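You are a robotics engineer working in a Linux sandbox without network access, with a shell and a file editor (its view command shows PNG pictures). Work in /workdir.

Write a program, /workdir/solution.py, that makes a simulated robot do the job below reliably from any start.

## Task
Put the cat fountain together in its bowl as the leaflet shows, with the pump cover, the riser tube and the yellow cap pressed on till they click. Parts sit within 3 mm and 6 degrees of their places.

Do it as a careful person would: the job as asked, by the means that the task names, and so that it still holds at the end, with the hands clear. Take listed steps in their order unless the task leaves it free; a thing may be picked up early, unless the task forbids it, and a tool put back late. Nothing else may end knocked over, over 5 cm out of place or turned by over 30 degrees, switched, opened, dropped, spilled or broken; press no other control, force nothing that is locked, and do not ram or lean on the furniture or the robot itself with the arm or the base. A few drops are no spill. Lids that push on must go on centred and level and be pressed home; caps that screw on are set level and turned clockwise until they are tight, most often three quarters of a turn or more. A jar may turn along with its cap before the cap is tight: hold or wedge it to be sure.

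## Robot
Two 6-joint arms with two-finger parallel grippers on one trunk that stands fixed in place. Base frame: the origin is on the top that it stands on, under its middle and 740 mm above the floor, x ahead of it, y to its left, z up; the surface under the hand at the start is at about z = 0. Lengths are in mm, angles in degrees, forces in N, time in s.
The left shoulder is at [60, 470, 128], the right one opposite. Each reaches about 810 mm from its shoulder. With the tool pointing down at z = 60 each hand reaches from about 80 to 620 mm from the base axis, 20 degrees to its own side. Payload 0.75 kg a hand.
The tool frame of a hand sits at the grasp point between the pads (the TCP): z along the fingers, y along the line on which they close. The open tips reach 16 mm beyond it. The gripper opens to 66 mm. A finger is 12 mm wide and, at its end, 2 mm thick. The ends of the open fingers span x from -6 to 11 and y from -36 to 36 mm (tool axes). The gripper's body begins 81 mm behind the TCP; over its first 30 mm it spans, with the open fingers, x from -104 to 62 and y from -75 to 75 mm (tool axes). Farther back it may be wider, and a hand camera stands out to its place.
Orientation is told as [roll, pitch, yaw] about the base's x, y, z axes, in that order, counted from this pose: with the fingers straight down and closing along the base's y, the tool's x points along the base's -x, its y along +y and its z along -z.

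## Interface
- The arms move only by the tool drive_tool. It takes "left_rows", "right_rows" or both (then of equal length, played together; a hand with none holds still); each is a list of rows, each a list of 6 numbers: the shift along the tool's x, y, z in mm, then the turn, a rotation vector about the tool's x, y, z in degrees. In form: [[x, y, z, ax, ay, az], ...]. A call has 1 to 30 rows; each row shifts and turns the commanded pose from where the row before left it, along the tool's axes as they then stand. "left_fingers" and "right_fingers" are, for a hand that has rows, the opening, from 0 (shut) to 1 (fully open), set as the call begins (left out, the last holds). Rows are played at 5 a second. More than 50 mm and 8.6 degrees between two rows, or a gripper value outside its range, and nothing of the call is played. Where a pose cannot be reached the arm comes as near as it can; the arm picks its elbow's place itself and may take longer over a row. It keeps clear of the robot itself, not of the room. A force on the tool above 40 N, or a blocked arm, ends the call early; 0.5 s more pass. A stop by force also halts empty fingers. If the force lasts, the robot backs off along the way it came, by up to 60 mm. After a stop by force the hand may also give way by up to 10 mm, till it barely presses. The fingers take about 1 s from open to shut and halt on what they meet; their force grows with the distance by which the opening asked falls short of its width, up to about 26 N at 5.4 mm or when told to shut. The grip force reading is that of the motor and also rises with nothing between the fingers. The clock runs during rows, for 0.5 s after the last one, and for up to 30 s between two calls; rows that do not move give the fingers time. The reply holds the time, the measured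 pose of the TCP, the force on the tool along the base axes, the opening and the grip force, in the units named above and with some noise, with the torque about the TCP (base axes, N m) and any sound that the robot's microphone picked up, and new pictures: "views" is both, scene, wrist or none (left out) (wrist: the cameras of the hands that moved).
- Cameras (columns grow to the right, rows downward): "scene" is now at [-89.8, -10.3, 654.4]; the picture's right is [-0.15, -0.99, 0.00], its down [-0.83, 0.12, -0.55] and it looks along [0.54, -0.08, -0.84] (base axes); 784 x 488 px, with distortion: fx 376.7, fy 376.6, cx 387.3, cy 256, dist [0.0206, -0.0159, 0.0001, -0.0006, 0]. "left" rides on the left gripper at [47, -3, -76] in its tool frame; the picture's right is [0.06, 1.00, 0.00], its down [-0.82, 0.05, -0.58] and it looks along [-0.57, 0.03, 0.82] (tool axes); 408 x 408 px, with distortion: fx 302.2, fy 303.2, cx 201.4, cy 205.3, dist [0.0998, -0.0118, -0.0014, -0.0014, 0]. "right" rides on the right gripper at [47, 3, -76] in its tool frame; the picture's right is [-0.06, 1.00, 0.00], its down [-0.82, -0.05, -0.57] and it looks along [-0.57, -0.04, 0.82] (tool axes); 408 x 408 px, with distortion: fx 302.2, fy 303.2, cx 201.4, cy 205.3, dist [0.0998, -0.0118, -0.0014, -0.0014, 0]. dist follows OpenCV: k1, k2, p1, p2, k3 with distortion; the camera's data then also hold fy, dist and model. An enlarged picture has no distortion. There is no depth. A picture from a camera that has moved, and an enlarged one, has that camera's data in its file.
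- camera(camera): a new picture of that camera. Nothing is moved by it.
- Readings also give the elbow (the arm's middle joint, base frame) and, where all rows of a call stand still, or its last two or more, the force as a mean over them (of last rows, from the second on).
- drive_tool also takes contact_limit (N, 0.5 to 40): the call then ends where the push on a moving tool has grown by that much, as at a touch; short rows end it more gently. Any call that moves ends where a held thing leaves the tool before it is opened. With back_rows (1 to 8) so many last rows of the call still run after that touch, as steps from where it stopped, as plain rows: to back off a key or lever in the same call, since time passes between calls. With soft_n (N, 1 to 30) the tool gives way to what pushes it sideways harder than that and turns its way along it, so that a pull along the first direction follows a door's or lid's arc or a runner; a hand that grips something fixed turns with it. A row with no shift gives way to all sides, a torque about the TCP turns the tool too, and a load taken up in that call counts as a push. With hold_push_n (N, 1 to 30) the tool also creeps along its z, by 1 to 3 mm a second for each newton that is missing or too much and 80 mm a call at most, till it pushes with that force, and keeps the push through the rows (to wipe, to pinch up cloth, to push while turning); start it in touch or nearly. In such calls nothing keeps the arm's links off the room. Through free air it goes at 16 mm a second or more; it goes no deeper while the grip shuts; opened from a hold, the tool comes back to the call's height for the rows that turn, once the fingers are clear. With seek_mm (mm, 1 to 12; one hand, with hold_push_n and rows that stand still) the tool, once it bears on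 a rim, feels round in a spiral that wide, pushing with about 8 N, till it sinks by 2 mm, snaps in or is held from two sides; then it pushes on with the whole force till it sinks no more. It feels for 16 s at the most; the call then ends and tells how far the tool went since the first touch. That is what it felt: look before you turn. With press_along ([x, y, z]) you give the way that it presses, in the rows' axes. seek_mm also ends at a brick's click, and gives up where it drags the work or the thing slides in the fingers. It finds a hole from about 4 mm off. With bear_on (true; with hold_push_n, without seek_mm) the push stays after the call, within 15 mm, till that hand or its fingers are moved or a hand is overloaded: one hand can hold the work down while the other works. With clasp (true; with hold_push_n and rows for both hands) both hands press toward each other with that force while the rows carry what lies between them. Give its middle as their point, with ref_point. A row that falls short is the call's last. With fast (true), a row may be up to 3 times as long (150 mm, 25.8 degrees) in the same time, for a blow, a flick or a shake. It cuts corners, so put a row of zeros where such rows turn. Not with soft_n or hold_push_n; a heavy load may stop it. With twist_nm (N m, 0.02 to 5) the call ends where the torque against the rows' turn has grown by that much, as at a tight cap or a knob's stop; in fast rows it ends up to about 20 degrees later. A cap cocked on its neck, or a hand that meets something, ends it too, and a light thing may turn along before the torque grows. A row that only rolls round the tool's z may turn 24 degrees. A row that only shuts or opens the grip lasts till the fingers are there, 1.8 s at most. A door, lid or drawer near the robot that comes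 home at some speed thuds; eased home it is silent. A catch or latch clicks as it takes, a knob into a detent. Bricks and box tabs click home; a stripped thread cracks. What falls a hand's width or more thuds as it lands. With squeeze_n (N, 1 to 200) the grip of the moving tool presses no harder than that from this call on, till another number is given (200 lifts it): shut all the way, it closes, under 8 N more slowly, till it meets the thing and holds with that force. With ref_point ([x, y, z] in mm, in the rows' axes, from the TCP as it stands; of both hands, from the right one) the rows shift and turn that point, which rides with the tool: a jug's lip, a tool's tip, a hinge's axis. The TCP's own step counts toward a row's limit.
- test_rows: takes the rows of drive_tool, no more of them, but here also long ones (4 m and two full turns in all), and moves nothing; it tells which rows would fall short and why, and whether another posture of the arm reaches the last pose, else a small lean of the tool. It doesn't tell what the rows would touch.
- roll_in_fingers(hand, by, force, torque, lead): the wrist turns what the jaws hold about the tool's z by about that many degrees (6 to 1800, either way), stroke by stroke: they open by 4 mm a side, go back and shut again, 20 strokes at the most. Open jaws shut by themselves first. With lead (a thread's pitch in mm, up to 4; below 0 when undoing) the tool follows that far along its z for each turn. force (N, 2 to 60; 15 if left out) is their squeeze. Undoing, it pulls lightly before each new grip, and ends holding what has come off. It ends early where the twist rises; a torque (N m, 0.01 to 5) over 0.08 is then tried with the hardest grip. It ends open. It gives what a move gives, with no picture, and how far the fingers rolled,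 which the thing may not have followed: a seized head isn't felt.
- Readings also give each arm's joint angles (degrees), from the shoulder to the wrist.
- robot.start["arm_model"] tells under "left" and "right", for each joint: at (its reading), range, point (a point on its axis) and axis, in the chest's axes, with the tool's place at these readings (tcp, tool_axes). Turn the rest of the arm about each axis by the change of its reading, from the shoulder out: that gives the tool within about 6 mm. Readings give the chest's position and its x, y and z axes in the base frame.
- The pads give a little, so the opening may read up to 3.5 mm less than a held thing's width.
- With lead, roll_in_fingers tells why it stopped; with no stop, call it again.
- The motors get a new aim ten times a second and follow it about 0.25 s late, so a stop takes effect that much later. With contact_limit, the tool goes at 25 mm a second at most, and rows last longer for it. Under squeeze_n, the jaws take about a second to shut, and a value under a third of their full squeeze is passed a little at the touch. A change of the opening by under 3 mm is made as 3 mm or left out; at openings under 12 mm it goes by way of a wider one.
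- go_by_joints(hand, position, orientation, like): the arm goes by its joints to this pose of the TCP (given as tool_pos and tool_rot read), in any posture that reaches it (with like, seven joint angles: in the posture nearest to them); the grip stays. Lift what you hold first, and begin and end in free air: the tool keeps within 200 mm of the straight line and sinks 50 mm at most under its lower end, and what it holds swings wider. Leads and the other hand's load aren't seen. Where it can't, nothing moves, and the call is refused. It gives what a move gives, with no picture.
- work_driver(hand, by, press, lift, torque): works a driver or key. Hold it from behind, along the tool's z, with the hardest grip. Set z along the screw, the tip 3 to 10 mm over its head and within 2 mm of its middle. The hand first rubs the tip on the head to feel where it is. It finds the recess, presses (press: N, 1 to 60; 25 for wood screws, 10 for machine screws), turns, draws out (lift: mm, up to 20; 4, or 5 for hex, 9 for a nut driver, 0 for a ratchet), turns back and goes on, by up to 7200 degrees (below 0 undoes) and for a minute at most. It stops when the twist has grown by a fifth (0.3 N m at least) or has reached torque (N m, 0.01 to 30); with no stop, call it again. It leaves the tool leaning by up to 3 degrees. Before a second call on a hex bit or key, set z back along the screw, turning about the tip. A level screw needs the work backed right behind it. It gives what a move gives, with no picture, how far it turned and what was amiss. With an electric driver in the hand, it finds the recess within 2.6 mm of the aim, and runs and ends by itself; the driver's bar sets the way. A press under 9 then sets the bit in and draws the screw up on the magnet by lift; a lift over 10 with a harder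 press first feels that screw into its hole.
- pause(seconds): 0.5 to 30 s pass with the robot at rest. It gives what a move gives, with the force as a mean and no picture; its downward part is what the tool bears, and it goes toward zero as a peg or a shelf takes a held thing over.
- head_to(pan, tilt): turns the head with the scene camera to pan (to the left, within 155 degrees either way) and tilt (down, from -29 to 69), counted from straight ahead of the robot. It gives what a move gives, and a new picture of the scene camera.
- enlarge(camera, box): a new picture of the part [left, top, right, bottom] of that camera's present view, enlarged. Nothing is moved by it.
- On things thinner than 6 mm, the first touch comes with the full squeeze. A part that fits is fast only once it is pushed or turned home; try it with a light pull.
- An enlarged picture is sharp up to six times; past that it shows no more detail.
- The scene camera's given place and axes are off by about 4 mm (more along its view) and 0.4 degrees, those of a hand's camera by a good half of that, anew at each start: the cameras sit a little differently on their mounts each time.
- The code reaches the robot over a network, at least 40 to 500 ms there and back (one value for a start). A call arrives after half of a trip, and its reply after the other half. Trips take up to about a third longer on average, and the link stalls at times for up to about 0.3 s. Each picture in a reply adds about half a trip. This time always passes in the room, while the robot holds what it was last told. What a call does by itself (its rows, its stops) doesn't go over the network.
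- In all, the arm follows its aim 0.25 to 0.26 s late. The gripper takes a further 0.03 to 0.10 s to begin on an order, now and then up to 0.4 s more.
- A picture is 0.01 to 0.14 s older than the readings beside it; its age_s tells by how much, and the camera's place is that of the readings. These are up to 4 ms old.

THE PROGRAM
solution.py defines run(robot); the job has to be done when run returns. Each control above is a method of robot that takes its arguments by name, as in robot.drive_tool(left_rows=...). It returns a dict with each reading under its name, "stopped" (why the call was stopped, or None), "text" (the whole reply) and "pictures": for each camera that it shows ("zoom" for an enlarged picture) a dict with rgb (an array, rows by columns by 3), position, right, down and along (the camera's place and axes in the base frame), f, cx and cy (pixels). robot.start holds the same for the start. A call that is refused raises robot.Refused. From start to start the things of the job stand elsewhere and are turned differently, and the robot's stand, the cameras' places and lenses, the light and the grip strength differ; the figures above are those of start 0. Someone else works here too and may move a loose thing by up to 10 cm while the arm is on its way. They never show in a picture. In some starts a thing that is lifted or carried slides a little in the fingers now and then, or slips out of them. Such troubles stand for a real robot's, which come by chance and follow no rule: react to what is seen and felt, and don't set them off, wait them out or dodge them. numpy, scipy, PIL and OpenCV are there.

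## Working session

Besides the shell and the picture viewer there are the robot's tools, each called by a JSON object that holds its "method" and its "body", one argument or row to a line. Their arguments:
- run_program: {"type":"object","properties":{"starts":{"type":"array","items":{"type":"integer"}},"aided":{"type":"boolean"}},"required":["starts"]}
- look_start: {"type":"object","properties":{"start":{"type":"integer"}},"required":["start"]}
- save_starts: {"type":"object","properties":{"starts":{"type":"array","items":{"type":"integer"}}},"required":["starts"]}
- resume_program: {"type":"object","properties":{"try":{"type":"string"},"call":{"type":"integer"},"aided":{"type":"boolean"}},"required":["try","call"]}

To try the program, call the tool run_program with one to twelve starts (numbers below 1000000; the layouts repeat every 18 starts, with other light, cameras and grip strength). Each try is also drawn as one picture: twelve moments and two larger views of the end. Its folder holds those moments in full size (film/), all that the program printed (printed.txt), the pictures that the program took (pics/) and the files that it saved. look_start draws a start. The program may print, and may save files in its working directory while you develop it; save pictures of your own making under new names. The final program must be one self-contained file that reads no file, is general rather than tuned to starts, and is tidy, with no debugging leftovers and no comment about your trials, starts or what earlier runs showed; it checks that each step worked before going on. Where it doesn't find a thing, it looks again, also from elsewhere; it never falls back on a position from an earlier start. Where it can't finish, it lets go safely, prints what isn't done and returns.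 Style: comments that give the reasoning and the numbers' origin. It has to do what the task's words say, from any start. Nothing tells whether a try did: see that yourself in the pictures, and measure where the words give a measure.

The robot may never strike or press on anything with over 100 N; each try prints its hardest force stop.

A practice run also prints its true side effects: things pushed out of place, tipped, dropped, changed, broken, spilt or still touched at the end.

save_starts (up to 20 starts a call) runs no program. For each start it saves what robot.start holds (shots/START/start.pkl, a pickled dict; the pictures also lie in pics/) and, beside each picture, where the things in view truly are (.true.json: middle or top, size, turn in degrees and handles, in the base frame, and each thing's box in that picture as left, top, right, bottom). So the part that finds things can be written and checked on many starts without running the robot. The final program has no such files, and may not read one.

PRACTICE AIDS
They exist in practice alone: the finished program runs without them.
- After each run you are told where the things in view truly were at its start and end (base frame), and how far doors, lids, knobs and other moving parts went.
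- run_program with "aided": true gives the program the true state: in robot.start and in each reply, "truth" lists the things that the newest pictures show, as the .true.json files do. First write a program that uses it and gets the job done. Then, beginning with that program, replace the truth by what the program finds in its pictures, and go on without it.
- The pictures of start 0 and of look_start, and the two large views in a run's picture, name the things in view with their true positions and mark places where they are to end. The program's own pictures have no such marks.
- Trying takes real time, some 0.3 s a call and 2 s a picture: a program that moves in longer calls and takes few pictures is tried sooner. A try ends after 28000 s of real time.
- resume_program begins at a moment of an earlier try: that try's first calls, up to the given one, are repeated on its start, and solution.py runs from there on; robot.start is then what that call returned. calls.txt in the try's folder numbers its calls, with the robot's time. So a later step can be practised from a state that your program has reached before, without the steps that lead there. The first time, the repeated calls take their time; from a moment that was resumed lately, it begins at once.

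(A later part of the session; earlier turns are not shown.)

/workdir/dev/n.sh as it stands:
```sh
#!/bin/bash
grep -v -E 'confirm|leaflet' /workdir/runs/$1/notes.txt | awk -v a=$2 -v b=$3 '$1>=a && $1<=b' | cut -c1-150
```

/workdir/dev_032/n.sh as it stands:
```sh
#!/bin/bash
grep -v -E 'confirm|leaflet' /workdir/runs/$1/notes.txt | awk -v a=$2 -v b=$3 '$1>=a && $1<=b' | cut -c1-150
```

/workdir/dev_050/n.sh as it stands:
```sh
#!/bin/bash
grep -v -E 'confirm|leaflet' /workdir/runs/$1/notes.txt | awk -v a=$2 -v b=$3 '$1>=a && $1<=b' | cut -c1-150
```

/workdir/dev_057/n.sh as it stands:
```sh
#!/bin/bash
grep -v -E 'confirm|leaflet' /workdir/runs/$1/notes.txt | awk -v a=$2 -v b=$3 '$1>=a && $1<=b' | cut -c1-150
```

{"method": "run_program", "body": {
  "starts": [94,95,96,97]
}}

```text
start 94: the program ran to its end; ended at 1112 s after 556 calls; force stops 0; side effects: none; picture: runs/059_start94/film.png
truly, at the start (base frame, mm): fountain bowl middle [285.0, -48.0, 36.0], turned -90.0 degrees; fountain pump middle [81.0, -298.0, 11.0], turned -144.0 degrees; impeller middle [71.0, 165.0, 11.0], turned 42.0 degrees; foam sleeve middle [144.0, -178.0, 13.0], turned 16.0 degrees; filter carrier middle [354.0, 179.0, 11.0], turned 69.0 degrees; filter cartridge middle [242.0, -419.0, 10.0], turned -177.0 degrees; filter cartridge middle [320.0, 401.0, 10.0], turned 104.0 degrees; drinking dish middle [289.0, -272.0, 11.0], turned -87.0 degrees; fountain flower middle [387.0, -411.0, 9.0], turned -105.0 degrees; pump cover middle [23.0, -203.0, 12.0], turned -160.0 degrees; riser tube middle [165.0, 296.0, 50.0], turned -92.0 degrees; bubbler cap middle [95.0, 278.0, 8.0], turned -151.0 degrees; drying holder middle [164.0, 270.0, 14.0],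 turned -92.0 degrees; leaflet middle [578.0, -1.0, 133.0], turned -90.0 degrees
truly, at the end (base frame, mm): fountain bowl middle [285.0, -48.0, 36.0], turned -90.0 degrees; foam sleeve middle [285.0, -47.0, 28.0], turned 2.0 degrees; filter carrier middle [286.0, -47.0, 55.0], turned 123.0 degrees; filter cartridge middle [255.0, -67.0, 57.0], turned 123.0 degrees; drinking dish middle [285.0, -47.0, 77.0], turned -58.0 degrees; fountain flower middle [285.0, -47.0, 97.0], turned -58.0 degrees; bubbler cap middle [286.0, -47.0, 117.0], turned -138.0 degrees; drying holder middle [163.0, 271.0, 14.0], turned -92.0 degrees
358 Trouble: the right arm was stopped: stopped in row 14 (right hand): the held thing left the tool; the commanded pose is now the measured one
556 The fountain is put together.
peak MB 307 cpu s 80

start 95: the program ran to its end; ended at 1059 s after 621 calls; force stops 0; side effects: none; picture: runs/059_start95/film.png
truly, at the start (base frame, mm): fountain bowl middle [384.0, -104.0, 36.0], turned -87.0 degrees; fountain pump middle [214.0, -172.0, 11.0], turned -177.0 degrees; impeller middle [359.0, 260.0, 11.0], turned 177.0 degrees; foam sleeve middle [236.0, -56.0, 13.0], turned 134.0 degrees; filter carrier middle [392.0, 106.0, 11.0], turned -75.0 degrees; filter cartridge middle [335.0, -533.0, 10.0], turned -55.0 degrees; filter cartridge middle [545.0, 310.0, 10.0], turned -39.0 degrees; drinking dish middle [423.0, -327.0, 11.0], turned -90.0 degrees; fountain flower middle [592.0, -345.0, 9.0], turned 175.0 degrees; pump cover middle [154.0, -291.0, 12.0], turned 120.0 degrees; riser tube middle [238.0, 151.0, 50.0], turned -75.0 degrees; bubbler cap middle [227.0, 381.0, 8.0], turned -142.0 degrees; drying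 holder middle [245.0, 126.0, 14.0], turned -75.0 degrees; leaflet middle [619.0, -15.0, 133.0], turned -90.0 degrees
truly, at the end (base frame, mm): fountain bowl middle [384.0, -104.0, 36.0], turned -87.0 degrees; foam sleeve middle [384.0, -104.0, 28.0], turned 117.0 degrees; filter cartridge middle [412.0, -133.0, 57.0], turned -135.0 degrees; drinking dish middle [384.0, -105.0, 77.0], turned -76.0 degrees; fountain flower middle [384.0, -104.0, 97.0], turned -137.0 degrees; bubbler cap middle [384.0, -105.0, 116.0], turned 148.0 degrees; drying holder middle [245.0, 126.0, 14.0], turned -75.0 degrees
286 Trouble: the filter carrier is not where it was
621 The fountain is put together.
peak MB 320 cpu s 108

start 96: the program ran to its end; ended at 910 s after 618 calls; force stops 0; side effects: none; picture: runs/059_start96/film.png
truly, at the start (base frame, mm): fountain bowl middle [278.0, -58.0, 36.0], turned 6.0 degrees; fountain pump middle [48.0, -225.0, 11.0], turned -147.0 degrees; impeller middle [112.0, 315.0, 11.0], turned 67.0 degrees; foam sleeve middle [67.0, -111.0, 13.0], turned -17.0 degrees; filter carrier middle [269.0, 156.0, 11.0], turned -69.0 degrees; filter cartridge middle [335.0, -407.0, 10.0], turned -175.0 degrees; filter cartridge middle [299.0, 332.0, 10.0], turned 168.0 degrees; drinking dish middle [255.0, -258.0, 11.0], turned -85.0 degrees; fountain flower middle [69.0, -309.0, 9.0], turned -165.0 degrees; pump cover middle [204.0, -412.0, 12.0], turned -10.0 degrees; riser tube middle [50.0, 203.0, 50.0], turned -103.0 degrees; bubbler cap middle [162.0, 381.0, 8.0], turned 61.0 degrees; leaflet middle [522.0, -95.0, 133.0], turned -90.0 degrees; drying holder middle [44.0, 178.0, 14.0], turned -103.0 degrees
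truly, at the end (base frame, mm): fountain bowl middle [278.0, -58.0, 36.0], turned 6.0 degrees; filter cartridge middle [314.0, -49.0, 57.0], turned -77.0 degrees; drinking dish middle [278.0, -57.0, 77.0], turned -46.0 degrees; fountain flower middle [277.0, -58.0, 97.0], turned -166.0 degrees; pump cover middle [278.0, -58.0, 38.0], turned 31.0 degrees; bubbler cap middle [278.0, -58.0, 116.0], turned -164.0 degrees
138 Trouble: the fingers missed the pump cover
618 The fountain is put together.
peak MB 297 cpu s 83

start 97: the program ran to its end; ended at 903 s after 552 calls; force stops 0; side effects: none; picture: runs/059_start97/film.png
truly, at the start (base frame, mm): fountain bowl middle [261.0, 6.0, 36.0], turned -87.0 degrees; fountain pump middle [112.0, -69.0, 11.0], turned -154.0 degrees; impeller middle [95.0, 34.0, 11.0], turned -23.0 degrees; foam sleeve middle [22.0, 113.0, 13.0], turned -52.0 degrees; filter carrier middle [286.0, 205.0, 11.0], turned 89.0 degrees; filter cartridge middle [356.0, -426.0, 10.0], turned -68.0 degrees; filter cartridge middle [307.0, 388.0, 10.0], turned -174.0 degrees; drinking dish middle [321.0, -238.0, 11.0], turned -90.0 degrees; fountain flower middle [73.0, -267.0, 9.0], turned 121.0 degrees; pump cover middle [185.0, -381.0, 12.0], turned -79.0 degrees; riser tube middle [159.0, 315.0, 50.0], turned -87.0 degrees; bubbler cap middle [162.0, 189.0, 8.0], turned 34.0 degrees; leaflet middle [535.0, -17.0, 133.0], turned -88.0 degrees; drying holder middle [160.0, 289.0, 14.0], turned -87.0 degrees
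truly, at the end (base frame, mm): fountain bowl middle [261.0, 6.0, 36.0], turned -87.0 degrees; filter carrier middle [260.0, 6.0, 55.0], turned 120.0 degrees; drinking dish middle [260.0, 6.0, 77.0], turned -60.0 degrees; fountain flower middle [260.0, 6.0, 97.0], turned 120.0 degrees; pump cover middle [261.0, 6.0, 38.0], turned -46.0 degrees; bubbler cap middle [261.0, 6.0, 116.0], turned 46.0 degrees; drying holder middle [160.0, 289.0, 14.0], turned -87.0 degrees
552 The fountain is put together.
peak MB 306 cpu s 69
```

```bash
cd /workdir/dev; awk '/PLAN yellow cap/{p=1} p' ../runs/059_start94/notes.txt | grep -E 'down|inspect|push|heard' | cut -c1-100; echo; ./n.sh 059_start96 122 160 | grep -v -E ' rim | sight |table' | cut -c1-100; echo; for d in ../runs/05[89]_*; do echo -n "$(basename $d) "; grep -E '^[0-9]+ (push |heard)' $d/notes.txt | awk '{printf "%s ", $3}'; echo; done
```

```text
538 down -2.0 [-0.4 -0.1 0.1 -0.2 0. 0.1] [0.1 1.2 0. ]
542 inspect yellow cap 0.91/220 d[ 0.4 -0.6 0.1 -0.1 -0.1 0. ]
546 inspect yellow cap 0.94/220 d[-0.3 -0.7 0. 0.3 0.1 0. ]
550 push 18 right 0 [ 0.5 1.3 -0.7] [-1.7 -3.1 1.6]
551 pushed [ 0.7 0.9 -0.6]
552 heard snap
555 inspect yellow cap 0.94/220 d[ 0.1 -0.1 0.1 0. 0.1 0. ]

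127 pick pump cover 0.74/338 d[-1.5 1.8 0.3 0.4 -0.3 0. ]
130 pick pump cover 0.75/431 d[ 0.3 -0.3 0.2 0.4 -0.1 0. ]
135 grip [0.1 0.3 0. ] 0.0 46
138 >>> Trouble: the fingers missed the pump cover
156 rough pump cover 0.66/181 d[0. 0. 0. 0. 0. 0.] [ 280.2 -475.5 1.3] 1
157 examine pump cover 0.87/420 d[-0.1 0.2 -0.2 0.3 0.6 -0. ]
157 rough pump cover 0.35/193 d[0. 0. 0. 0. 0. 0.] [ 331.1 -436.2 17.5] 88
158 examine pump cover 0.22/302 d[-0. 0.2 -1.5 3.9 -0. 0.4]
158 rough pump cover 0.20/122 d[0. 0. 0. 0. 0. 0.] [ 309.7 -405.7 21. ] 175
158 FOUND 0.87 [ 280.1 -475.4 13.1] 1
159 PLAN pump cover right 0 0

058_start90 18 24 snap 18 24 snap 18 snap 
058_start91 18 snap 18 snap 18 snap 
058_start92 18 snap 18 snap 18 snap 
058_start93 18 snap 18 24 snap 18 snap 
059_start94 18 24 snap 18 snap 18 snap 
059_start95 18 snap 18 snap 18 snap 
059_start96 18 snap 18 24 snap 18 snap 
059_start97 18 24 snap 18 snap 18 24 snap 
```

```bash
cd /workdir/dev; cat final.py; python3 final.py; wc /workdir/solution.py; ls
```

```text
# builds the final solution.py: sources without notes
import glob,re,ast,builtins
text=open('/workdir/dev/head.txt').read()+'\n\n\n'.join(open(f).read().strip('\n') for f in sorted(glob.glob('/workdir/dev/m[0-9]_*.py')))+'\n'
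lines=[l.rstrip() for l in text.split('\n') if not re.match(r'\s*(if [^:]*: )?note\(',l)]
text='\n'.join(lines)
assert 'note(' not in text
open('/workdir/solution.py','w').write(text); tree=ast.parse(text)
for k,l in enumerate(lines):
    if len(l)>120: print('long',k+1,len(l),l.strip()[:70])
# unused names
loads={n.id for n in ast.walk(tree) if isinstance(n,ast.Name) and isinstance(n.ctx,ast.Load)}|{n.attr for n in ast.walk(tree) if isinstance(n,ast.Attribute) and isinstance(n.ctx,ast.Load)}
for n in ast.walk(tree):
    if isinstance(n,(ast.FunctionDef,ast.ClassDef)) and n.name not in loads and not n.name.startswith('__') and n.name!='run': print('unused def',n.name)
    if isinstance(n,ast.Attribute) and isinstance(n.ctx,ast.Store) and n.attr not in loads: print('unused attr',n.attr)
    if isinstance(n,ast.FunctionDef):
        L={m.id for m in ast.walk(n) if isinstance(m,ast.Name) and isinstance(m.ctx,ast.Load)}
        S={m.id for m in ast.walk(n) if isinstance(m,ast.Name) and isinstance(m.ctx,ast.Store)}|{a.arg for a in n.args.args}
        if S-L-{'_','self'}: print('unused in',n.name,S-L-{'_','self'})
for n in tree.body:
    if isinstance(n,ast.Assign):
        for m in ast.walk(n):
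            if isinstance(m,ast.Name) and isinstance(m.ctx,ast.Store) and m.id not in loads: print('unused',m.id)
defined={n.id for n in ast.walk(tree) if isinstance(n,ast.Name) and isinstance(n.ctx,ast.Store)}|{n.name for n in ast.walk(tree) if isinstance(n,(ast.FunctionDef,ast.ClassDef,ast.ExceptHandler))}|{a.arg for n in ast.walk(tree) if isinstance(n,ast.arguments) for a in n.args+[x for x in (n.vararg,n.kwarg) if x]}|{(a.asname or a.name) for n in ast.walk(tree) if isinstance(n,(ast.Import,ast.ImportFrom)) for a in n.names}
print('undefined',{n.id for n in ast.walk(tree) if isinstance(n,ast.Name)}-defined-set(dir(builtins)))
print(len(lines),'lines')
undefined {'speed'}
2104 lines
  2103  13597 106844 /workdir/solution.py
base.py
c1.py
dbg.py
e1.py
e10.py
e11.py
e12.py
e2.py
e20.py
e21.py
e22.py
e23.py
e24.py
e25.py
e3.py
e30.py
e31.py
e4.py
e5.py
e6.py
e7.py
e8.py
e9.py
f.py
final.py
g1.py
g2.py
g3.pkl
g3.py
g3b.pkl
g4.py
g5.py
geo.py
h.sh
head.txt
k1.pkl
k1.py
k2.py
k3.py
k4.py
k5.py
k6.py
k7.py
k8.py
k9.py
last.py
lib.py
log.py
m0_geom.py
m2_fit.py
m3_old.txt
m3_parts.py
m4_arm.py
m5_plan.py
m6_cal.py
m7_survey.py
m8_job.py
m8_old.txt
mk.sh
mm.py
n.sh
pickfits.py
r1.py
res.py
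rp.py
s1.py
s2.py
s3.py
s4.py
s5.py
sheet.py
slips.py
sub.py
t.py
tplan.py
tplan2.py
util.py
vis.py
x1.py
x10.py
x11.py
x2.py
x3.py
x4.py
x5.py
x6.py
x7.py
x8.py
x9.py
y1.py
y2.py
y3.py
y4.py
y5.py
y6.py
y7.py
y8.py
```

```bash
cd /workdir/dev; wc m*.py; sed -n 1,330p m8_job.py
```

```text
   101    311   2743 m0_geom.py
   289   1966  15557 m2_fit.py
   207   1810  12579 m3_parts.py
   302   2018  16132 m4_arm.py
   247   1543  11687 m5_plan.py
    81    554   4104 m6_cal.py
   161   1055   8197 m7_survey.py
   719   4299  36435 m8_job.py
     9     37    610 mm.py
  2116  13593 108044 total
# ----------------------------------------------------------------------------
# The job
# ----------------------------------------------------------------------------

# The leaflet's order, and for each part the one in the fountain by which it is lined up.
STEPS = [(PUMP, BOWL), (IMPELLER, PUMP), (COVER, PUMP), (SLEEVE, COVER), (RISER, COVER), (CARRIER, RISER),
         (CARTRIDGE, CARRIER), (CARTRIDGE, CARRIER), (DISH, RISER), (FLOWER, RISER), (CAP, RISER)]
FOUND, CLEAR, PLAUSIBLE = 0.62, 0.5, 0.33       # shares of a right fit are 0.45 to 0.9, those of a wrong one up to 0.3
PATIENCE = 7        # so many setbacks in a row end the job


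def measure(arm, shape, pose, spread, span, steps, others):
    """Fits the shape near pose to a close picture of the arm's camera.

    steps: lists of nudges to the pose to start from; a list is tried only if those before it fit badly.
    """
    view = arm.look(pose(shape.corners), span + 8)
    best = Fit(pose)
    for step in steps:
        fit = locate(view, shape, [pose.nudged(nudge) for nudge in step], span, spread,
                     [other.solid for other in others], level=False, tries=4 + len(step) // 20, expected=pose)
        best = max(best, fit, key=lambda fit: fit.merit)
        if best.merit > CLEAR:
            break
    return best


def nudges(way, shifts, yaws=(0,), tilts=((0, 0, 0),), pivot=np.zeros(3)):
    return [np.r_[way * shift + pivot - turn(tilt) @ pivot, np.add(tilt, UP * yaw)]
            for shift in shifts for yaw in yaws for tilt in tilts]


def yaws_of(part, most):
    """Turns of up to most degrees, in steps that move the part's rim by 3 mm at most."""
    step = min(170 / part.shape.radius, 5.0)
    count = int(min(most, part.period / 2) / step + 0.5)
    return np.arange(-count, count + 1) * step


def leaning(angle):
    return [(0, 0, 0)] + list(ring(angle)[::3])


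def falls(part):
    """Groups of tilts at which a fallen part may lie: first those on a flat top, then those propped on something."""
    if part is RISER:
        return [(0,), (90,)], [(50, 70, 110, 130)]
    if part.waist:
        return [(0,), (part.waist[2],), (180,)], [(12, 24), (152, 166), (40, 60, 120, 140)]
    return [(0,)], [(12, 24), (36, 48)]


def attitudes(part, tilts, yaw):
    """Axes in which a part that fell with this yaw may lie at these tilts."""
    span = min(part.period, 90)
    yaws = yaw + np.arange(0, span or 1, np.clip(170 / part.shape.radius, 5, 15)) - span / 2
    return [yawed(way) @ pitched(tilt) @ yawed(spin) for tilt in tilts
            for way in np.linspace(0, 360, 1 + int(36 * np.sin(np.radians(tilt))), endpoint=False)
            for spin in yaws - way * bool(part.period)]


class Job:
    def __init__(self, robot):
        self.rig = Rig(robot)
        self.head = Head(self.rig)
        self.loose = []         # things that are not fitted
        self.built = []         # the bowl, and the parts that are fitted in it
        self.rim = None         # the bowl's pose as the scene camera sees it
        self.holder = None      # where the riser stands on its holder
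        self.arm = None         # the arm at work
        self.held = None        # the thing in its fingers, in the tool's frame
        self.released = None    # the pose in which this step's part last left the fingers
        self.snaps = 0          # the clicks heard before this step
        self.tried = []         # the plans that were begun in this step

    @property
    def things(self):
        return self.loose + self.built

    @property
    def steps_left(self):
        return STEPS[max(len(self.built) - 1, 0):]

    @property
    def clicked(self):
        return self.rig.snaps > self.snaps

    def last(self, part):
        return [thing for thing in self.built if thing.part is part][-1]

    def lying(self, part):
        return [thing for thing in self.loose if thing.part is part]

    def missing(self, part):
        return len(self.lying(part)) < sum(step[0] is part for step in self.steps_left)

    def park(self):
        for arm in self.rig.arms:
            park(arm, self.things)

    def choose(self, arm):
        """Sets this arm to work; the other makes way."""
        if self.arm not in (None, arm):
            park(self.arm, self.things)
        self.arm = arm

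    def go(self, arm, goal):
        """Takes this arm to goal with what it holds."""
        self.choose(arm)
        load = self.held.pose(underside(self.held.part.shape)) if self.held else np.zeros((0, 3))
        travel(arm, goal, self.things, load)
        arm.jump(goal)

    # Looking from afar

    def prepare(self):
        """Finds the things, and calibrates the arms and the scene camera on the bowl."""
        for arm in self.rig.arms:
            arm.jump(home(arm))
        self.head.error = np.zeros(3)
        self.loose = [find_table(self.head.look())]
        self.loose += search(self.head, [BOWL] + [part for part, _ in STEPS], self.loose)
        if not self.lying(BOWL) or not self.lying(LEAFLET):
            self.head.aim_elsewhere()
            raise Trouble("the bowl and the leaflet are not in sight")
        bowl = self.lying(BOWL)[0]
        before = self.rim_near(bowl.pose, 8, spread_of(5, 3, 0.3, 0.01))
        place = calibrate(self.rig, bowl.pose.p * [1, 1, 0], self.things)
        if norm(self.rim_near(before, 8).p - before.p) > 1.5:
            raise Trouble("the bowl was moved during the calibration")
        self.head.error = place - before.p
        self.rim = Pose(place, before.R)
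        for thing in self.loose:
            thing.pose = thing.pose.shifted(self.head.error)
        self.loose.remove(bowl)
        self.built = [Thing(BOWL, Pose(place))]
        self.holder = next((thing.pose.p for thing in self.lying(RISER)), None)

    def rim_near(self, pose, span, spread=spread_of(5, 0.1, 0.05, 0.01)):
        """The bowl's pose by its rim, as the scene camera sees it. While an arm hides it, nothing is learnt."""
        view = self.head.look(pose(RIM.corners), span + 80)
        hide_robot(view, self.rig.arms)
        if self.held:
            view.hide((self.arm.pose @ self.held.pose)(self.held.part.shape.corners), 4)
        if len(visible_edges(view, RIM, pose)[0]) < 50:
            return pose
        fit = locate(view, RIM, [pose], span, spread, tries=4 + span // 8, expected=pose)
        note("rim", fit, pose)
        if fit.share < 0.25:
            raise Trouble("the bowl is not where it was")
        return fit.pose

    def check_bowl(self):
        if norm((self.rim_near(self.rim, 10).p - self.rim.p)[:2]) > 3:
            raise Trouble("the bowl is not where it was")

    def shift_fountain(self, by):
        for thing in self.built:
            thing.pose = thing.pose.shifted(by)

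    def survey(self):
        """Finds the bowl and the loose parts afresh."""
        self.park()
        # A wide picture is too coarse to tell the rim from the carrier's edge, so a close one follows.
        shift = (self.rim_near(self.rim_near(self.rim, 130), 10).p - self.rim.p) * [1, 1, 0]
        if norm(shift) > 3:
            self.rim = self.rim.shifted(shift)
            self.shift_fountain(shift)
        parts = [part for part, _ in self.steps_left]
        # From here an overturned part may pass for an upright one, so one that was handled is left to retrieve.
        wanted = [part for part in parts if not (self.released and part is parts[0])]
        before = self.loose
        self.loose = self.lying(TABLE) + (find_leaflet(self.head.look(), self.built[0]) or self.lying(LEAFLET))
        self.loose += search(self.head, wanted, self.things)
        # A hand's camera may have measured the earlier poses more exactly, or where this camera cannot see.
        for old in before:
            same = [new for new in self.lying(old.part) if old.part.apart(new.pose, old.pose) < 12]
            if same:
                same[0].pose = old.pose
            elif self.missing(old.part):
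                self.loose.append(old)

    def look_around(self, part):
        """Seeks a part with the hands' cameras: first behind the bowl, where the scene camera cannot see."""
        bowl = self.built[0].pose.p
        spots = [(bowl + [130, 0, 0], arm) for arm in self.rig.arms]
        spots += [(arm.shoulder * [1, 1, 0] + yawed(arm.side * azimuth) @ [radius, 0, 0], arm) for arm in self.rig.arms
                  for radius, azimuth in ((480, 0), (480, 35), (450, 75), (250, 60), (250, 0))]
        for spot, arm in spots:
            pose = viewpoint(arm, spot, Relief(self.things), -5, 0, 0, 300)
            if pose is not None:
                self.go(arm, pose)
                self.loose += search(arm, [part], self.things)
                if not self.missing(part):
                    return
        raise Trouble(f"the {part.name} is nowhere to be seen")

    def spots(self, eye, part, least):
        """Where this camera shows the part's colour on the table, with at least this merit."""
        view = eye.look()
        hide_robot(view, [arm for arm in self.rig.arms if arm is not eye])
        tone = tones(view) - wood_tone(view)
        for thing in self.things:
            view.hide(thing.corners, 2)
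        return [pose(part.shape.middle) for pose in likely_places(view, tone, part, self.things, least)[:2]]

    def retrieve(self, part):
        """Seeks a part that has left the fingers: where its colour shows clearly, where it fell, and in the bowl."""
        def places():
            yield from self.spots(self.head, part, 0.4)
            yield self.released(part.shape.middle)
            yield from self.spots(self.arm, part, 0.3)
            yield self.built[0].pose.p
            yield from self.spots(self.arm, part, 0.3)
            self.park()
            yield from self.spots(self.head, part, 0.1)

        best, seen = Fit(self.released), []
        for place in places():
            if all(norm((place - other)[:2]) > 45 for other in seen):
                seen.append(place)
                best = max(best, self.examine(part, place * [1, 1, 0]), key=lambda fit: fit.evidence)
            if self.convinces(part, best):
                break
        note("FOUND", round(best.share, 2), best.pose(part.shape.middle), round(best.pose.tilt))
        if best.share > 0.45:
            self.loose.append(Thing(part, best.pose))

    # Looking closely

    def examine(self, part, place):
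        """The best fit of the part within 70 mm of a place: also on top of other things, tilted or overturned."""
        shape = part.shape
        near = [thing for thing in self.things if thing.part is not LEAFLET
                and norm((thing.middle - place)[:2]) < 50 + shape.radius + thing.part.shape.radius]
        top = max([0] + [thing.corners[:, 2].max() for thing in near])
        for arm in sorted(self.rig.arms, key=lambda arm: norm(place - arm.shoulder)):
            pose = viewpoint(arm, place + UP * (0.7 * top - 30), Relief(self.things), -24, 0, 0, 190 + shape.radius / 2)
            if pose is not None:
                break
        else:
            return Fit(self.released)
        self.go(arm, pose)
        view = arm.look(place + UP * top / 2, 70 + shape.radius)
        blur_others(view, part, wood_tone(arm.look()))
        for thing in self.things:
            if thing.part is part:
                view.hide(thing.corners, 0)
        solids, best = [thing.solid for thing in self.built], Fit(self.released)

        def judge(fit):
            return fit.evidence if self.has_room(Thing(part, fit.pose)) else -np.inf

        # Dropped over its seat, a part mostly slides into it.
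        seat = self.seat_like(part, self.released)
        if norm((seat(shape.middle) - place)[:2]) < 70:
            steps = [nudges(UP, (0,), yaws_of(part, 4 if part is CARTRIDGE else 45))]
            best = max(best, self.sight_near(part, seat, 4, steps, (2, 1.5, 2, 3)), key=judge)
        for groups in falls(part):
            for tilts in () if self.convinces(part, best) else groups:
                guesses = [part.resting(place + UP * level, axes) for axes in attitudes(part, tilts, self.released.yaw)
                           for level in np.arange(0, top + 1, 8 if tilts == (0,) else 16)]
                rough = locate(view, shape, guesses, 70, spread_of(5, 5, 4, 4), solids, tries=40, judge=judge)
                note("rough", part.name, rough, rough.pose.p, round(rough.pose.tilt))
                # Only a chamfer tells a lying riser's top from its foot.
                poses = [rough.pose, part.upended(rough.pose)] if part is RISER and any(tilts) else [rough.pose]
                for pose in poses if rough.share > PLAUSIBLE else ():
                    steps = [nudges(self.sight_line(pose), (-6, -3, 0, 3, 6), yaws_of(part, 4), leaning(4))]
                    best = max(best, self.sight_near(part, pose, 6, steps), key=judge)
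        return best

    def convinces(self, part, fit):
        """Whether the search can end. A fit needs less where it shows the part in its seat."""
        return fit.share > (CLEAR if self.sits(Thing(part, fit.pose)) else FOUND)

    def has_room(self, thing):
        """Whether the thing can be there; a fit to the edges of some other part lies inside that."""
        # A picture may tell the height 5 mm too low.
        corners = thing.corners + 5 * UP
        inside = max(other.part.shape.contains(other.pose.inv()(corners)).mean() for other in self.things)
        return self.sits(thing, 9, 8) or corners[:, 2].min() > 0 and inside < 0.1

    def sight_line(self, pose):
        return unit(pose.p - (self.arm.pose @ self.arm.mount).p)

    def sight_near(self, part, pose, span, steps, spread=(5, 4, 2, 4)):
        """Fits a part that is not yet fitted."""
        spread = spread_of(*spread[:3], spread[3] if part.period else 0.01, pose.R)
        fit = measure(self.arm, part.shape, pose, spread, span, steps, self.built)
        note("near", part.name, fit, pose)
        return fit

    def sight_loose(self, thing, span):
        part, way = thing.part, self.sight_line(thing.pose)
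        steps = [nudges(way, (-4, 0, 4), yaws_of(part, 6)), nudges(way, (-12, -8, 0, 8, 12), yaws_of(part, 25))]
        fit = self.sight_near(part, thing.pose, span, steps if span > 4 else [nudges(way, (0,))], (5, 4, 0.7, 4))
        # An overturned part shows the camera its shaded side.
        if fit.share < (PLAUSIBLE if thing.pose.tilt < OVERTURNED else 0.25):
            self.loose.remove(thing)
            raise Trouble(f"the {part.name} is not where it was")
        thing.pose = fit.pose.upright(part.grip[1]) if fit.pose.tilt < 3 else fit.pose

    def check_hold(self):
        """Measures how the part sits in the fingers: it may have slid or turned in them."""
        arm, part = self.arm, self.held.part
        pose = arm.pose @ self.held.pose
        # It turns about the line between the pads.
        tilts, pads = arm.pose.R[:, 1], arm.pose([PAD, 0, TIP - 6]) - pose.p
        steps = [nudges(-UP, (0, 3, 6, -3), [0], np.outer((0, -2, 2, -4, 4) if part is RISER else 0, tilts), pads),
                 nudges(-UP, (0, 4, 8, 12, -4), yaws_of(part, 8), np.outer((0, -5, 5, -10, 10, -16, 16), tilts), pads)]
        fit = self.sight_near(part, pose, 4, steps, (2, 3, 2, 2))
        if fit.share < 0.3:
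            raise Trouble(f"the {part.name} does not sit in the fingers")
        self.held.pose = arm.pose.inv() @ fit.pose

    def inspect(self, part, seat):
        """The pose in which the part has come to rest."""
        steps = [nudges(UP, (0,), yaws_of(part, 4 if part is CARTRIDGE else 45)),
                 nudges(UP, (0, 4, 8, 13, -4), yaws_of(part, 6), leaning(10)), nudges(UP, (8, 13, 18), [0], ring(22))]
        fit = self.sight_near(part, seat, 4, steps, (2, 1.5, 2, 3))
        if fit.share < PLAUSIBLE:
            raise Trouble(f"the {part.name} is not to be seen in its place")
        return fit.pose

    def remeasure(self, thing, spread, span, steps):
        # A part that went askew may lie on top of it.
        others = [other for other in self.things if other is not thing and norm((other.pose.p - thing.pose.p)[:2]) < 80]
        fit = measure(self.arm, thing.part.shape, thing.pose, spread, span, steps, others)
        note("sight", thing.part.name, fit, thing.pose)
        if fit.share < PLAUSIBLE:
```

```bash
cd /workdir/dev; sed -n 331,700p m8_job.py
```

```text
            raise Trouble(f"the {thing.part.name} is not where it was")
        return fit.pose

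    def sight_frame(self, frame):
        """Takes the whole fountain to be where the hand's camera sees this thing of it."""
        steps = [nudges(self.sight_line(frame.pose), (-2.5, 0, 2.5), yaws_of(frame.part, most)) for most in (0, 15)]
        pose = self.remeasure(frame, spread_of(3, 2, 0.3, 2 if frame.part.period else 0.01), 6, steps)
        self.shift_fountain(pose(frame.part.shape.middle) - frame.middle)

    def sight_under(self, under):
        """The pump has play in the bowl, and the riser on it may lean by 3 degrees."""
        part = under.part
        steps = [nudges(UP, (0,), yaws_of(part, most), leaning(2.5)[:None if part is RISER else 1]) for most in (2, 90)]
        under.pose.p[2] = self.built[0].pose.p[2] + part.seat
        spread = spread_of(1.5, 0.4, 2 if part is RISER else 0.5, 2 if part.period else 0.01)
        under.pose = self.remeasure(under, spread, 4, steps)

    def sight(self, plan, part, under):
        """Measures the fountain from where the hand will be with the part, so that the arm's errors cancel.

        Returns the part's seat, and its pose as it first meets the thing under.
        """
        self.check_bowl()
        above = self.rise(part) if part is CARTRIDGE else part.lead - part.seat + 20
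        self.go(plan.arm, (plan.goal @ plan.grasp).raised(above))
        # A wide thing tells its distance best: that is the bowl, till the dish covers it.
        self.sight_frame(self.last(DISH if part in (FLOWER, CAP) else BOWL))
        if under.part is not BOWL:
            self.sight_under(under)
        seat = self.seat_like(part, plan.goal)
        entry = seat.raised(part.lead - part.seat)
        if part is not CARTRIDGE:
            entry.p[:2] = under.pose([0, 0, under.part.shape.height])[:2]
        # The carrier and the dish end in the middle of the bowl; the others stay on what they met.
        return seat if part in (CARRIER, DISH) else entry.raised(part.seat - part.lead), entry

    # Planning

    def seats(self, part):
        """The poses that are right for the part."""
        place = self.built[0].pose.p + UP * part.seat
        if part is CARTRIDGE:
            # Half a millimetre out from the rib leaves it the same play all round.
            sides = [Pose(place, yawed(self.last(CARRIER).pose.yaw + angle)) @ Pose([0.6, 0, 0]) for angle in (90, 270)]
            taken = [thing.pose.yaw for thing in self.built if thing.part is CARTRIDGE]
            return [side for side in sides if all(abs(wrap(side.yaw - yaw)) > 90 for yaw in taken)]
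        if part in (DISH, FLOWER):
            # As on the leaflet, the slots are in line with the rib and the petals with the slots.
            yaw = self.last(CARRIER if part is DISH else DISH).pose.yaw
            return turned(Pose(place), yaw + np.arange(0, 360, 30))
        return turned(Pose(place), range(0, 360, 15))

    def seat_like(self, part, pose):
        """Of the part's seats, the one that is turned most like this pose."""
        return min(self.seats(part), key=lambda seat: abs(wrap(seat.yaw - pose.yaw)))

    def rise(self, part):
        """How far above its seat a part has to come in: over the rim, or over the riser."""
        top = max(thing.pose.p[2] + thing.part.shape.height for thing in self.built)
        return max(part.lead + 20, top + 14) - part.seat

    def relief_without(self, thing):
        return Relief([other for other in self.things if other is not thing])

    def plan(self, thing, goals, rise=50):
        sources = thing.part.alike(thing.pose)
        plans = transfers(self.rig.arms, thing.part, sources, goals, rise, self.relief_without(thing))
        # One setback may be chance. After more, another grip is worth its cost.
        plans.sort(key=lambda plan: plan.cost + 12 * max(0, sum(map(plan.likeness, self.tried)) - 1))
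        return next(filter(self.allows, plans[:60]), None)

    def allows(self, plan):
        """Asks the robot about picks near its trunk or the arm's base."""
        arm, tool = plan.arm, plan.source @ plan.grasp
        if norm(tool.p[:2]) > 230 and norm((tool.p - arm.shoulder)[:2]) > 230:
            return True
        self.choose(arm)
        out = unit((tool.p - arm.shoulder) * [1, 1, 0])
        before = Pose(arm.shoulder + 260 * out + UP * 80, tool.R)
        # Each pose is tried 4 mm to the worse, for the survey is not exact.
        worse = -4 * (unit(tool.p * [1, 1, 0]) if norm(tool.p[:2]) < 230 else out)
        return arm.admits(before, tool.raised(60).shifted(worse), tool.shifted(worse))

    def bare_places(self, thing, near, tilt=0.0, apart=55):
        """For ten spots of bare table with room for the thing and the fingers, the nearest first, its poses there."""
        relief, room = self.relief_without(thing), max(thing.part.shape.radius, thing.part.shape.height / 2) + 22
        spots = table_grid(self.things, 20.0, room + 20).reshape(-1, 3)
        disc = np.vstack([ring(radius) for radius in np.arange(room, 0, -12)])
        bare = (relief.under(spots[:, None] + disc).max(1) == 0) & (spots[:, 0] > 100)
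        if self.holder is not None:
            # The holder is as pale as the table and may be turned any way: it reaches 84 mm from the riser.
            bare &= np.linalg.norm((spots - self.holder)[:, :2], axis=1) > 84 + room
        chosen = []
        for spot in sorted(spots[bare], key=lambda spot: norm(spot - near)):
            if len(chosen) < 10 and all(norm(spot - other) > apart for other in chosen):
                chosen.append(spot)
        lies = [yawed(way) @ thing.part.tipped(tilt) for way in range(0, 360, 15)]
        return [[thing.part.resting(spot, axes) for axes in lies] for spot in chosen]

    def relay(self, thing, goals, rise, apart=55):
        """The first half of the best way to the goals by a stop on the table, and a cost for all of it."""
        part, relief, options = thing.part, self.relief_without(thing), []
        tilt = part.nearest_rest(thing.pose.tilt)
        for stops in self.bare_places(thing, np.array([220.0, 0, 0]), tilt, apart):
            costs = {}
            for plan in transfers(self.rig.arms, part, stops, goals, rise, relief):
                costs.setdefault(plan.source, plan.cost)
            good = [pose for stop in costs if costs[stop] < min(costs.values()) + 6
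                    for pose in ([stop] if tilt else part.alike(stop))]
            first = good and self.plan(thing, good[:48])
            if first:
                # Only the second half needs to be exact; the stop itself counts for 12.
                options.append((0.3 * first.cost + 12 + min(costs.values()), first))
        return min(options, key=lambda option: option[0], default=(np.inf, None))

    # Handling

    def room_to_open(self, tool):
        """How much higher the tool has to be for its fingers to open fully: beside the bowl's wall, over the rim."""
        return max(0.0, 5 - Relief(self.built[:1]).headroom(tool(finger_backs(OPEN))))

    def pick(self, plan, thing):
        """Takes the thing and lifts it."""
        arm, part, thing.pose = plan.arm, thing.part, plan.source
        self.tried.append(plan)
        tool = thing.pose @ plan.grasp
        clear = thing.corners[:, 2].max() - tool(finger_points(part.width))[:, 2].min() + 12
        back = way_back(tool, thing.pose)
        above = tool.shifted(back * (clear + 35))
        lift = self.room_to_open(above)
        self.go(arm, above.raised(lift))
        self.sight_loose(thing, 14)
        plan.source = thing.pose
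        if not self.allows(plan):
            raise Trouble(f"the {part.name} is too near the robot for this grip")
        if lift:
            arm.fingers(plan.opening)
        arm.move((thing.pose @ plan.grasp).shifted(back * clear), speed=80, width=plan.opening)
        self.sight_loose(thing, 4)
        tool = thing.pose @ plan.grasp
        arm.move(tool.raised(4), speed=40)
        arm.line_up(np.zeros(3), tool.p, within=0.8)
        arm.dip(arm.pose.p[2] - tool.p[2])
        arm.fingers(OPEN if part.hollow else 0)
        note("grip", arm.pose.minus(tool)[:3], arm.width, part.width)
        self.loose.remove(thing)
        self.held = Thing(part, arm.pose.inv() @ thing.pose)
        if not part.fills(arm.width):
            self.let_go()
            raise Trouble(f"the fingers missed the {part.name}")
        # Closing fingers bring the part to their middle.
        self.held.pose.p[1] -= self.held.pose([part.grip[0], 0, part.grip[1]])[1]
        arm.move(arm.pose.raised(25), speed=50)
        self.check_hold()

    def give_up_hold(self):
        if self.held:
            self.released, self.held = self.arm.pose @ self.held.pose, None

    def let_go(self):
        """Opens the fingers, only a little at first for the sake of what is beside them, and rises."""
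        arm = self.arm
        slack = arm.width + (-11 if self.held and self.held.part.hollow else 11)
        self.give_up_hold()
        if not arm.command_known:
            arm.jump(arm.pose)
        arm.fingers(slack)
        arm.move(arm.pose.raised(35 + self.room_to_open(arm.pose.raised(35))), speed=50)
        arm.fingers(OPEN)

    def set_down(self, pose):
        """Puts the held part on the table."""
        arm, part, lift = self.arm, self.held.part, -1.5
        self.go(arm, (pose @ self.held.pose.inv()).raised(40))
        try:
            self.check_hold()
        except Trouble:
            # It hangs lower than it was taken, by an amount that the camera cannot tell.
            lift = 8
        arm.move((pose @ self.held.pose.inv()).raised(lift), speed=30)
        self.loose.append(Thing(part, pose))
        self.let_go()
        return self.loose[-1]

    def stand_up(self, thing):
        """Rights an overturned part by quarter turns: the hand takes it leaning one way and ends leaning the other."""
        for _ in range(5):
            if thing.pose.tilt < OVERTURNED:
                return
            tilt = thing.part.waist[2] if thing.pose.tilt > 120 else 0
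            goals = sum(self.bare_places(thing, thing.pose.p * [1, 1, 0], tilt, 110)[:6], [])
            plan = goals and (self.plan(thing, goals) or self.relay(thing, goals[::2], 50, 130)[1])
            if not plan:
                break
            note("TURN", plan.arm.hand, round(plan.cost), round(180 - plan.grasp.tilt), round(plan.goal.tilt), plan.goal.p)
            self.pick(plan, thing)
            thing = self.set_down(plan.goal)
        raise Trouble(f"the {thing.part.name} is overturned and cannot be stood up")

    def lower(self, seat, entry):
        """Lines the held part up and lowers it toward its seat. Tells whether it went in."""
        arm, part, held = self.arm, self.held.part, self.held.pose
        tool, lead = seat @ held.inv(), part.lead - part.seat
        if min(arm.ease(tool), arm.ease(tool.raised(lead + 5))) < -3:
            raise Trouble(f"the {part.name} sits too badly in the fingers")

        def height():
            return (arm.pose @ held).p[2] - seat.p[2]

        point = part.shape.middle * [1, 1, 0]
        arm.move((entry @ held.inv()).raised(5), speed=30)
        arm.line_up(held(point), entry(point))
        arm.dip(height() - lead + 3)
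        note("lined up", (arm.pose @ held).minus(entry))
        # Where the fingertips would meet something first, the part falls the last few millimetres.
        tips = tool(finger_points(part.width))[:, 2].min() - (seat.p[2] - part.seat)
        end = max(-2.0, part.stop + 1 - tips)
        # The first 10 mm show whether it is in, at under 10 N if it is not.
        for stage in [lead - 10, end] if lead - 10 > end + 5 else [end]:
            arm.move(tool.shifted((entry.p - seat.p) * stage / lead), speed=25)
            note("down", round(stage, 1), (arm.pose @ held).minus(seat), arm.force)
            if height() > max(stage, 0) + 4.5:
                return False
        return True

    def on_spigot(self):
        """Whether the held riser is on. The hand also gets down if the tube has turned or slid in the fingers."""
        self.check_hold()
        return self.sits(Thing(RISER, self.arm.pose @ self.held.pose), 7, 7)

    def insert(self, seat, entry):
        """Brings the held part to its seat and lets go."""
        arm, part = self.arm, self.held.part
        self.go(arm, (seat @ self.held.pose.inv()).raised(self.rise(part)))
        self.check_bowl()
        ahead = 2.0 * unit(arm.pose.R[:, 0] * [1, 1, 0])
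        # What fails twice is likely mismeasured, and most so along the camera's line of sight.
        for shift in (0 * ahead, 0 * ahead, ahead, -ahead, np.cross(UP, ahead), np.cross(ahead, UP)):
            arm.move((entry @ self.held.pose.inv()).raised(20), speed=60)
            arm.jump(arm.pose)
            self.check_hold()
            if self.lower(seat.shifted(shift), entry.shifted(shift)) and (part is not RISER or self.on_spigot()):
                return self.let_go()
        raise Trouble(f"the {part.name} does not go in")

    def pusher(self, thing):
        """The arm, the pose of its tool and the point of its tips for pressing on the thing's top."""
        relief, options = self.relief_without(thing), []
        for arm in self.rig.arms:
            for lean in range(0, 36, 5):
                for roll in (0, 45, -45, 90, -90):
                    axes = arm.facing(thing.pose.p, lean, roll)
                    # Leaning tips touch with their lower corner.
                    point = np.array([PAD - 6 * np.tanh(20 * axes[2, 0]), 0, TIP])
                    tool = Pose(thing.pose([0, 0, thing.part.push[1]]), axes) @ Pose(-point)
                    options.append((lean + awkwardness(arm, tool, 40, relief, hand_points(OPEN)), arm, tool, point))
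        cost, arm, tool, point = min(options, key=lambda option: option[0])
        if cost == np.inf:
            raise Trouble(f"no hand can press on the {thing.part.name}")
        return arm, tool, point

    def push(self, thing):
        """Presses a part home, ever harder. The fingertips bear on its top: gripped, it would slide up them."""
        part, (width, height) = thing.part, thing.part.push
        arm, tool, point = self.pusher(thing)
        self.go(arm, tool.raised(40))
        thing.pose = self.inspect(part, thing.pose)
        # The last of these forces comes close to the robot's stop at 40 N.
        for force in (18, 24, 30, 34):
            if not self.needs_push(thing):
                return
            # A picture tells distance worst, but the top's height is known: about 1 mm above where it clicks.
            top = thing.pose([0, 0, height])
            way = self.sight_line(Pose(top))
            top += way / way[2] * np.clip(self.built[0].pose.p[2] + part.seat + height + 1 - top[2], -3, 3)
            tool = tool.shifted(top - tool(point))
            arm.move(tool.raised(part.shape.height - height + 15), speed=60, width=width)
            arm.move(tool.raised(6), speed=30)
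            arm.line_up(point, top)
            arm.dip(arm.pose(point)[2] - top[2] + 3)
            note("push", force, arm.hand, round(180 - tool.tilt), arm.pose(point) - top, arm.force)
            arm.press(top, force)
            note("pushed", arm.pose(point) - top)
            arm.move(arm.pose.raised(30), speed=50)
            arm.move(tool.raised(35), speed=20, width=OPEN)
            arm.jump(arm.pose)
            thing.pose = self.inspect(part, thing.pose)
        if part is RISER and self.sits(thing) and not self.clicked:
            # Upside down it goes on just as well, but has no catch.
            thing.pose = part.upended(thing.pose)

    def sits(self, thing, above=4.5, tilt=4.5):
        """Whether the thing is in its place. The seats leave under 3 mm of play; the rest is the camera's error."""
        seat = self.seat_like(thing.part, thing.pose)
        off = thing.middle - seat(thing.part.shape.middle)
        return norm(off[:2]) < 5 and -4.5 < off[2] < above and thing.pose.tilt < tilt

    def is_home(self, thing):
        return self.sits(thing) and (self.clicked or not thing.part.push)

    def needs_push(self, thing):
        return thing.part.push and self.sits(thing, 9, 8) and not self.is_home(thing)

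    def accept(self, thing):
        """Counts the thing as fitted if it is in its place, and has clicked where it should."""
        if self.needs_push(thing):
            self.push(thing)
        if not self.is_home(thing):
            return False
        self.loose.remove(thing)
        self.built.append(thing)
        self.released, self.snaps, self.tried = None, self.rig.snaps, []
        return True

    def add(self, part, under):
        """Fetches the part and fits it."""
        if self.missing(part) and self.released:
            self.retrieve(part)
        if self.missing(part):
            self.look_around(part)
        for thing in self.lying(part):
            if self.accept(thing):
                return
            self.stand_up(thing)
        seats, rise = self.seats(part), self.rise(part)
        # Of two cartridges the more awkward one goes first, while it has the choice of sides; but one
        # that lies askew in the fountain goes before all.
        plan, thing = max(((self.plan(thing, seats, rise), thing) for thing in self.lying(part)),
                          key=lambda option: (option[1].pose.p[2] > 30, option[0].cost if option[0] else -1))
        # Off its holder the riser stands unsafely, so it makes a stop only if it has to.
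        if plan is None or plan.cost > 15 and part is not RISER:
            cost, first = self.relay(thing, seats, rise)
            note("RELAY", part.name, plan and round(plan.cost), cost)
            if cost < (plan.cost if plan else np.inf):
                self.pick(first, thing)
                thing = self.set_down(first.goal)
                plan = self.plan(thing, seats, rise)
        if plan is None:
            raise Trouble(f"no hand can bring the {part.name} to its place")
        note("PLAN", part.name, plan.arm.hand, round(plan.cost), round(180 - plan.grasp.tilt))
        seat, entry = self.sight(plan, part, self.last(under))
        self.pick(plan, thing)
        self.insert(seat, entry)
        self.loose.append(Thing(part, self.inspect(part, seat)))
        if not self.accept(self.loose[-1]):
            raise Trouble(f"the {part.name} is not seated")

    def free_hand(self):
        """Puts down what the hand still holds, and opens it."""
        arm = self.arm
        if self.held and not self.held.part.fills(arm.width):
            self.give_up_hold()
        if arm is None or arm.width > OPEN - 3:
            return
        if self.held:
            thing, grasp = Thing(self.held.part, arm.pose @ self.held.pose), self.held.pose.inv()
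            relief, near = self.relief_without(thing), (arm.shoulder + 0.6 * (thing.pose.p - arm.shoulder)) * [1, 1, 0]
            for poses in self.bare_places(thing, near, thing.part.nearest_rest(thing.pose.tilt)):
                costs = [awkwardness(arm, pose @ grasp, 50, relief, hand_points(OPEN)) for pose in poses]
                if min(costs) < np.inf:
                    self.set_down(poses[np.argmin(costs)])
                    return
        self.let_go()


def run(robot):
    job = Job(robot)
    troubles = 0
    while job.steps_left and troubles < PATIENCE:
        try:
```

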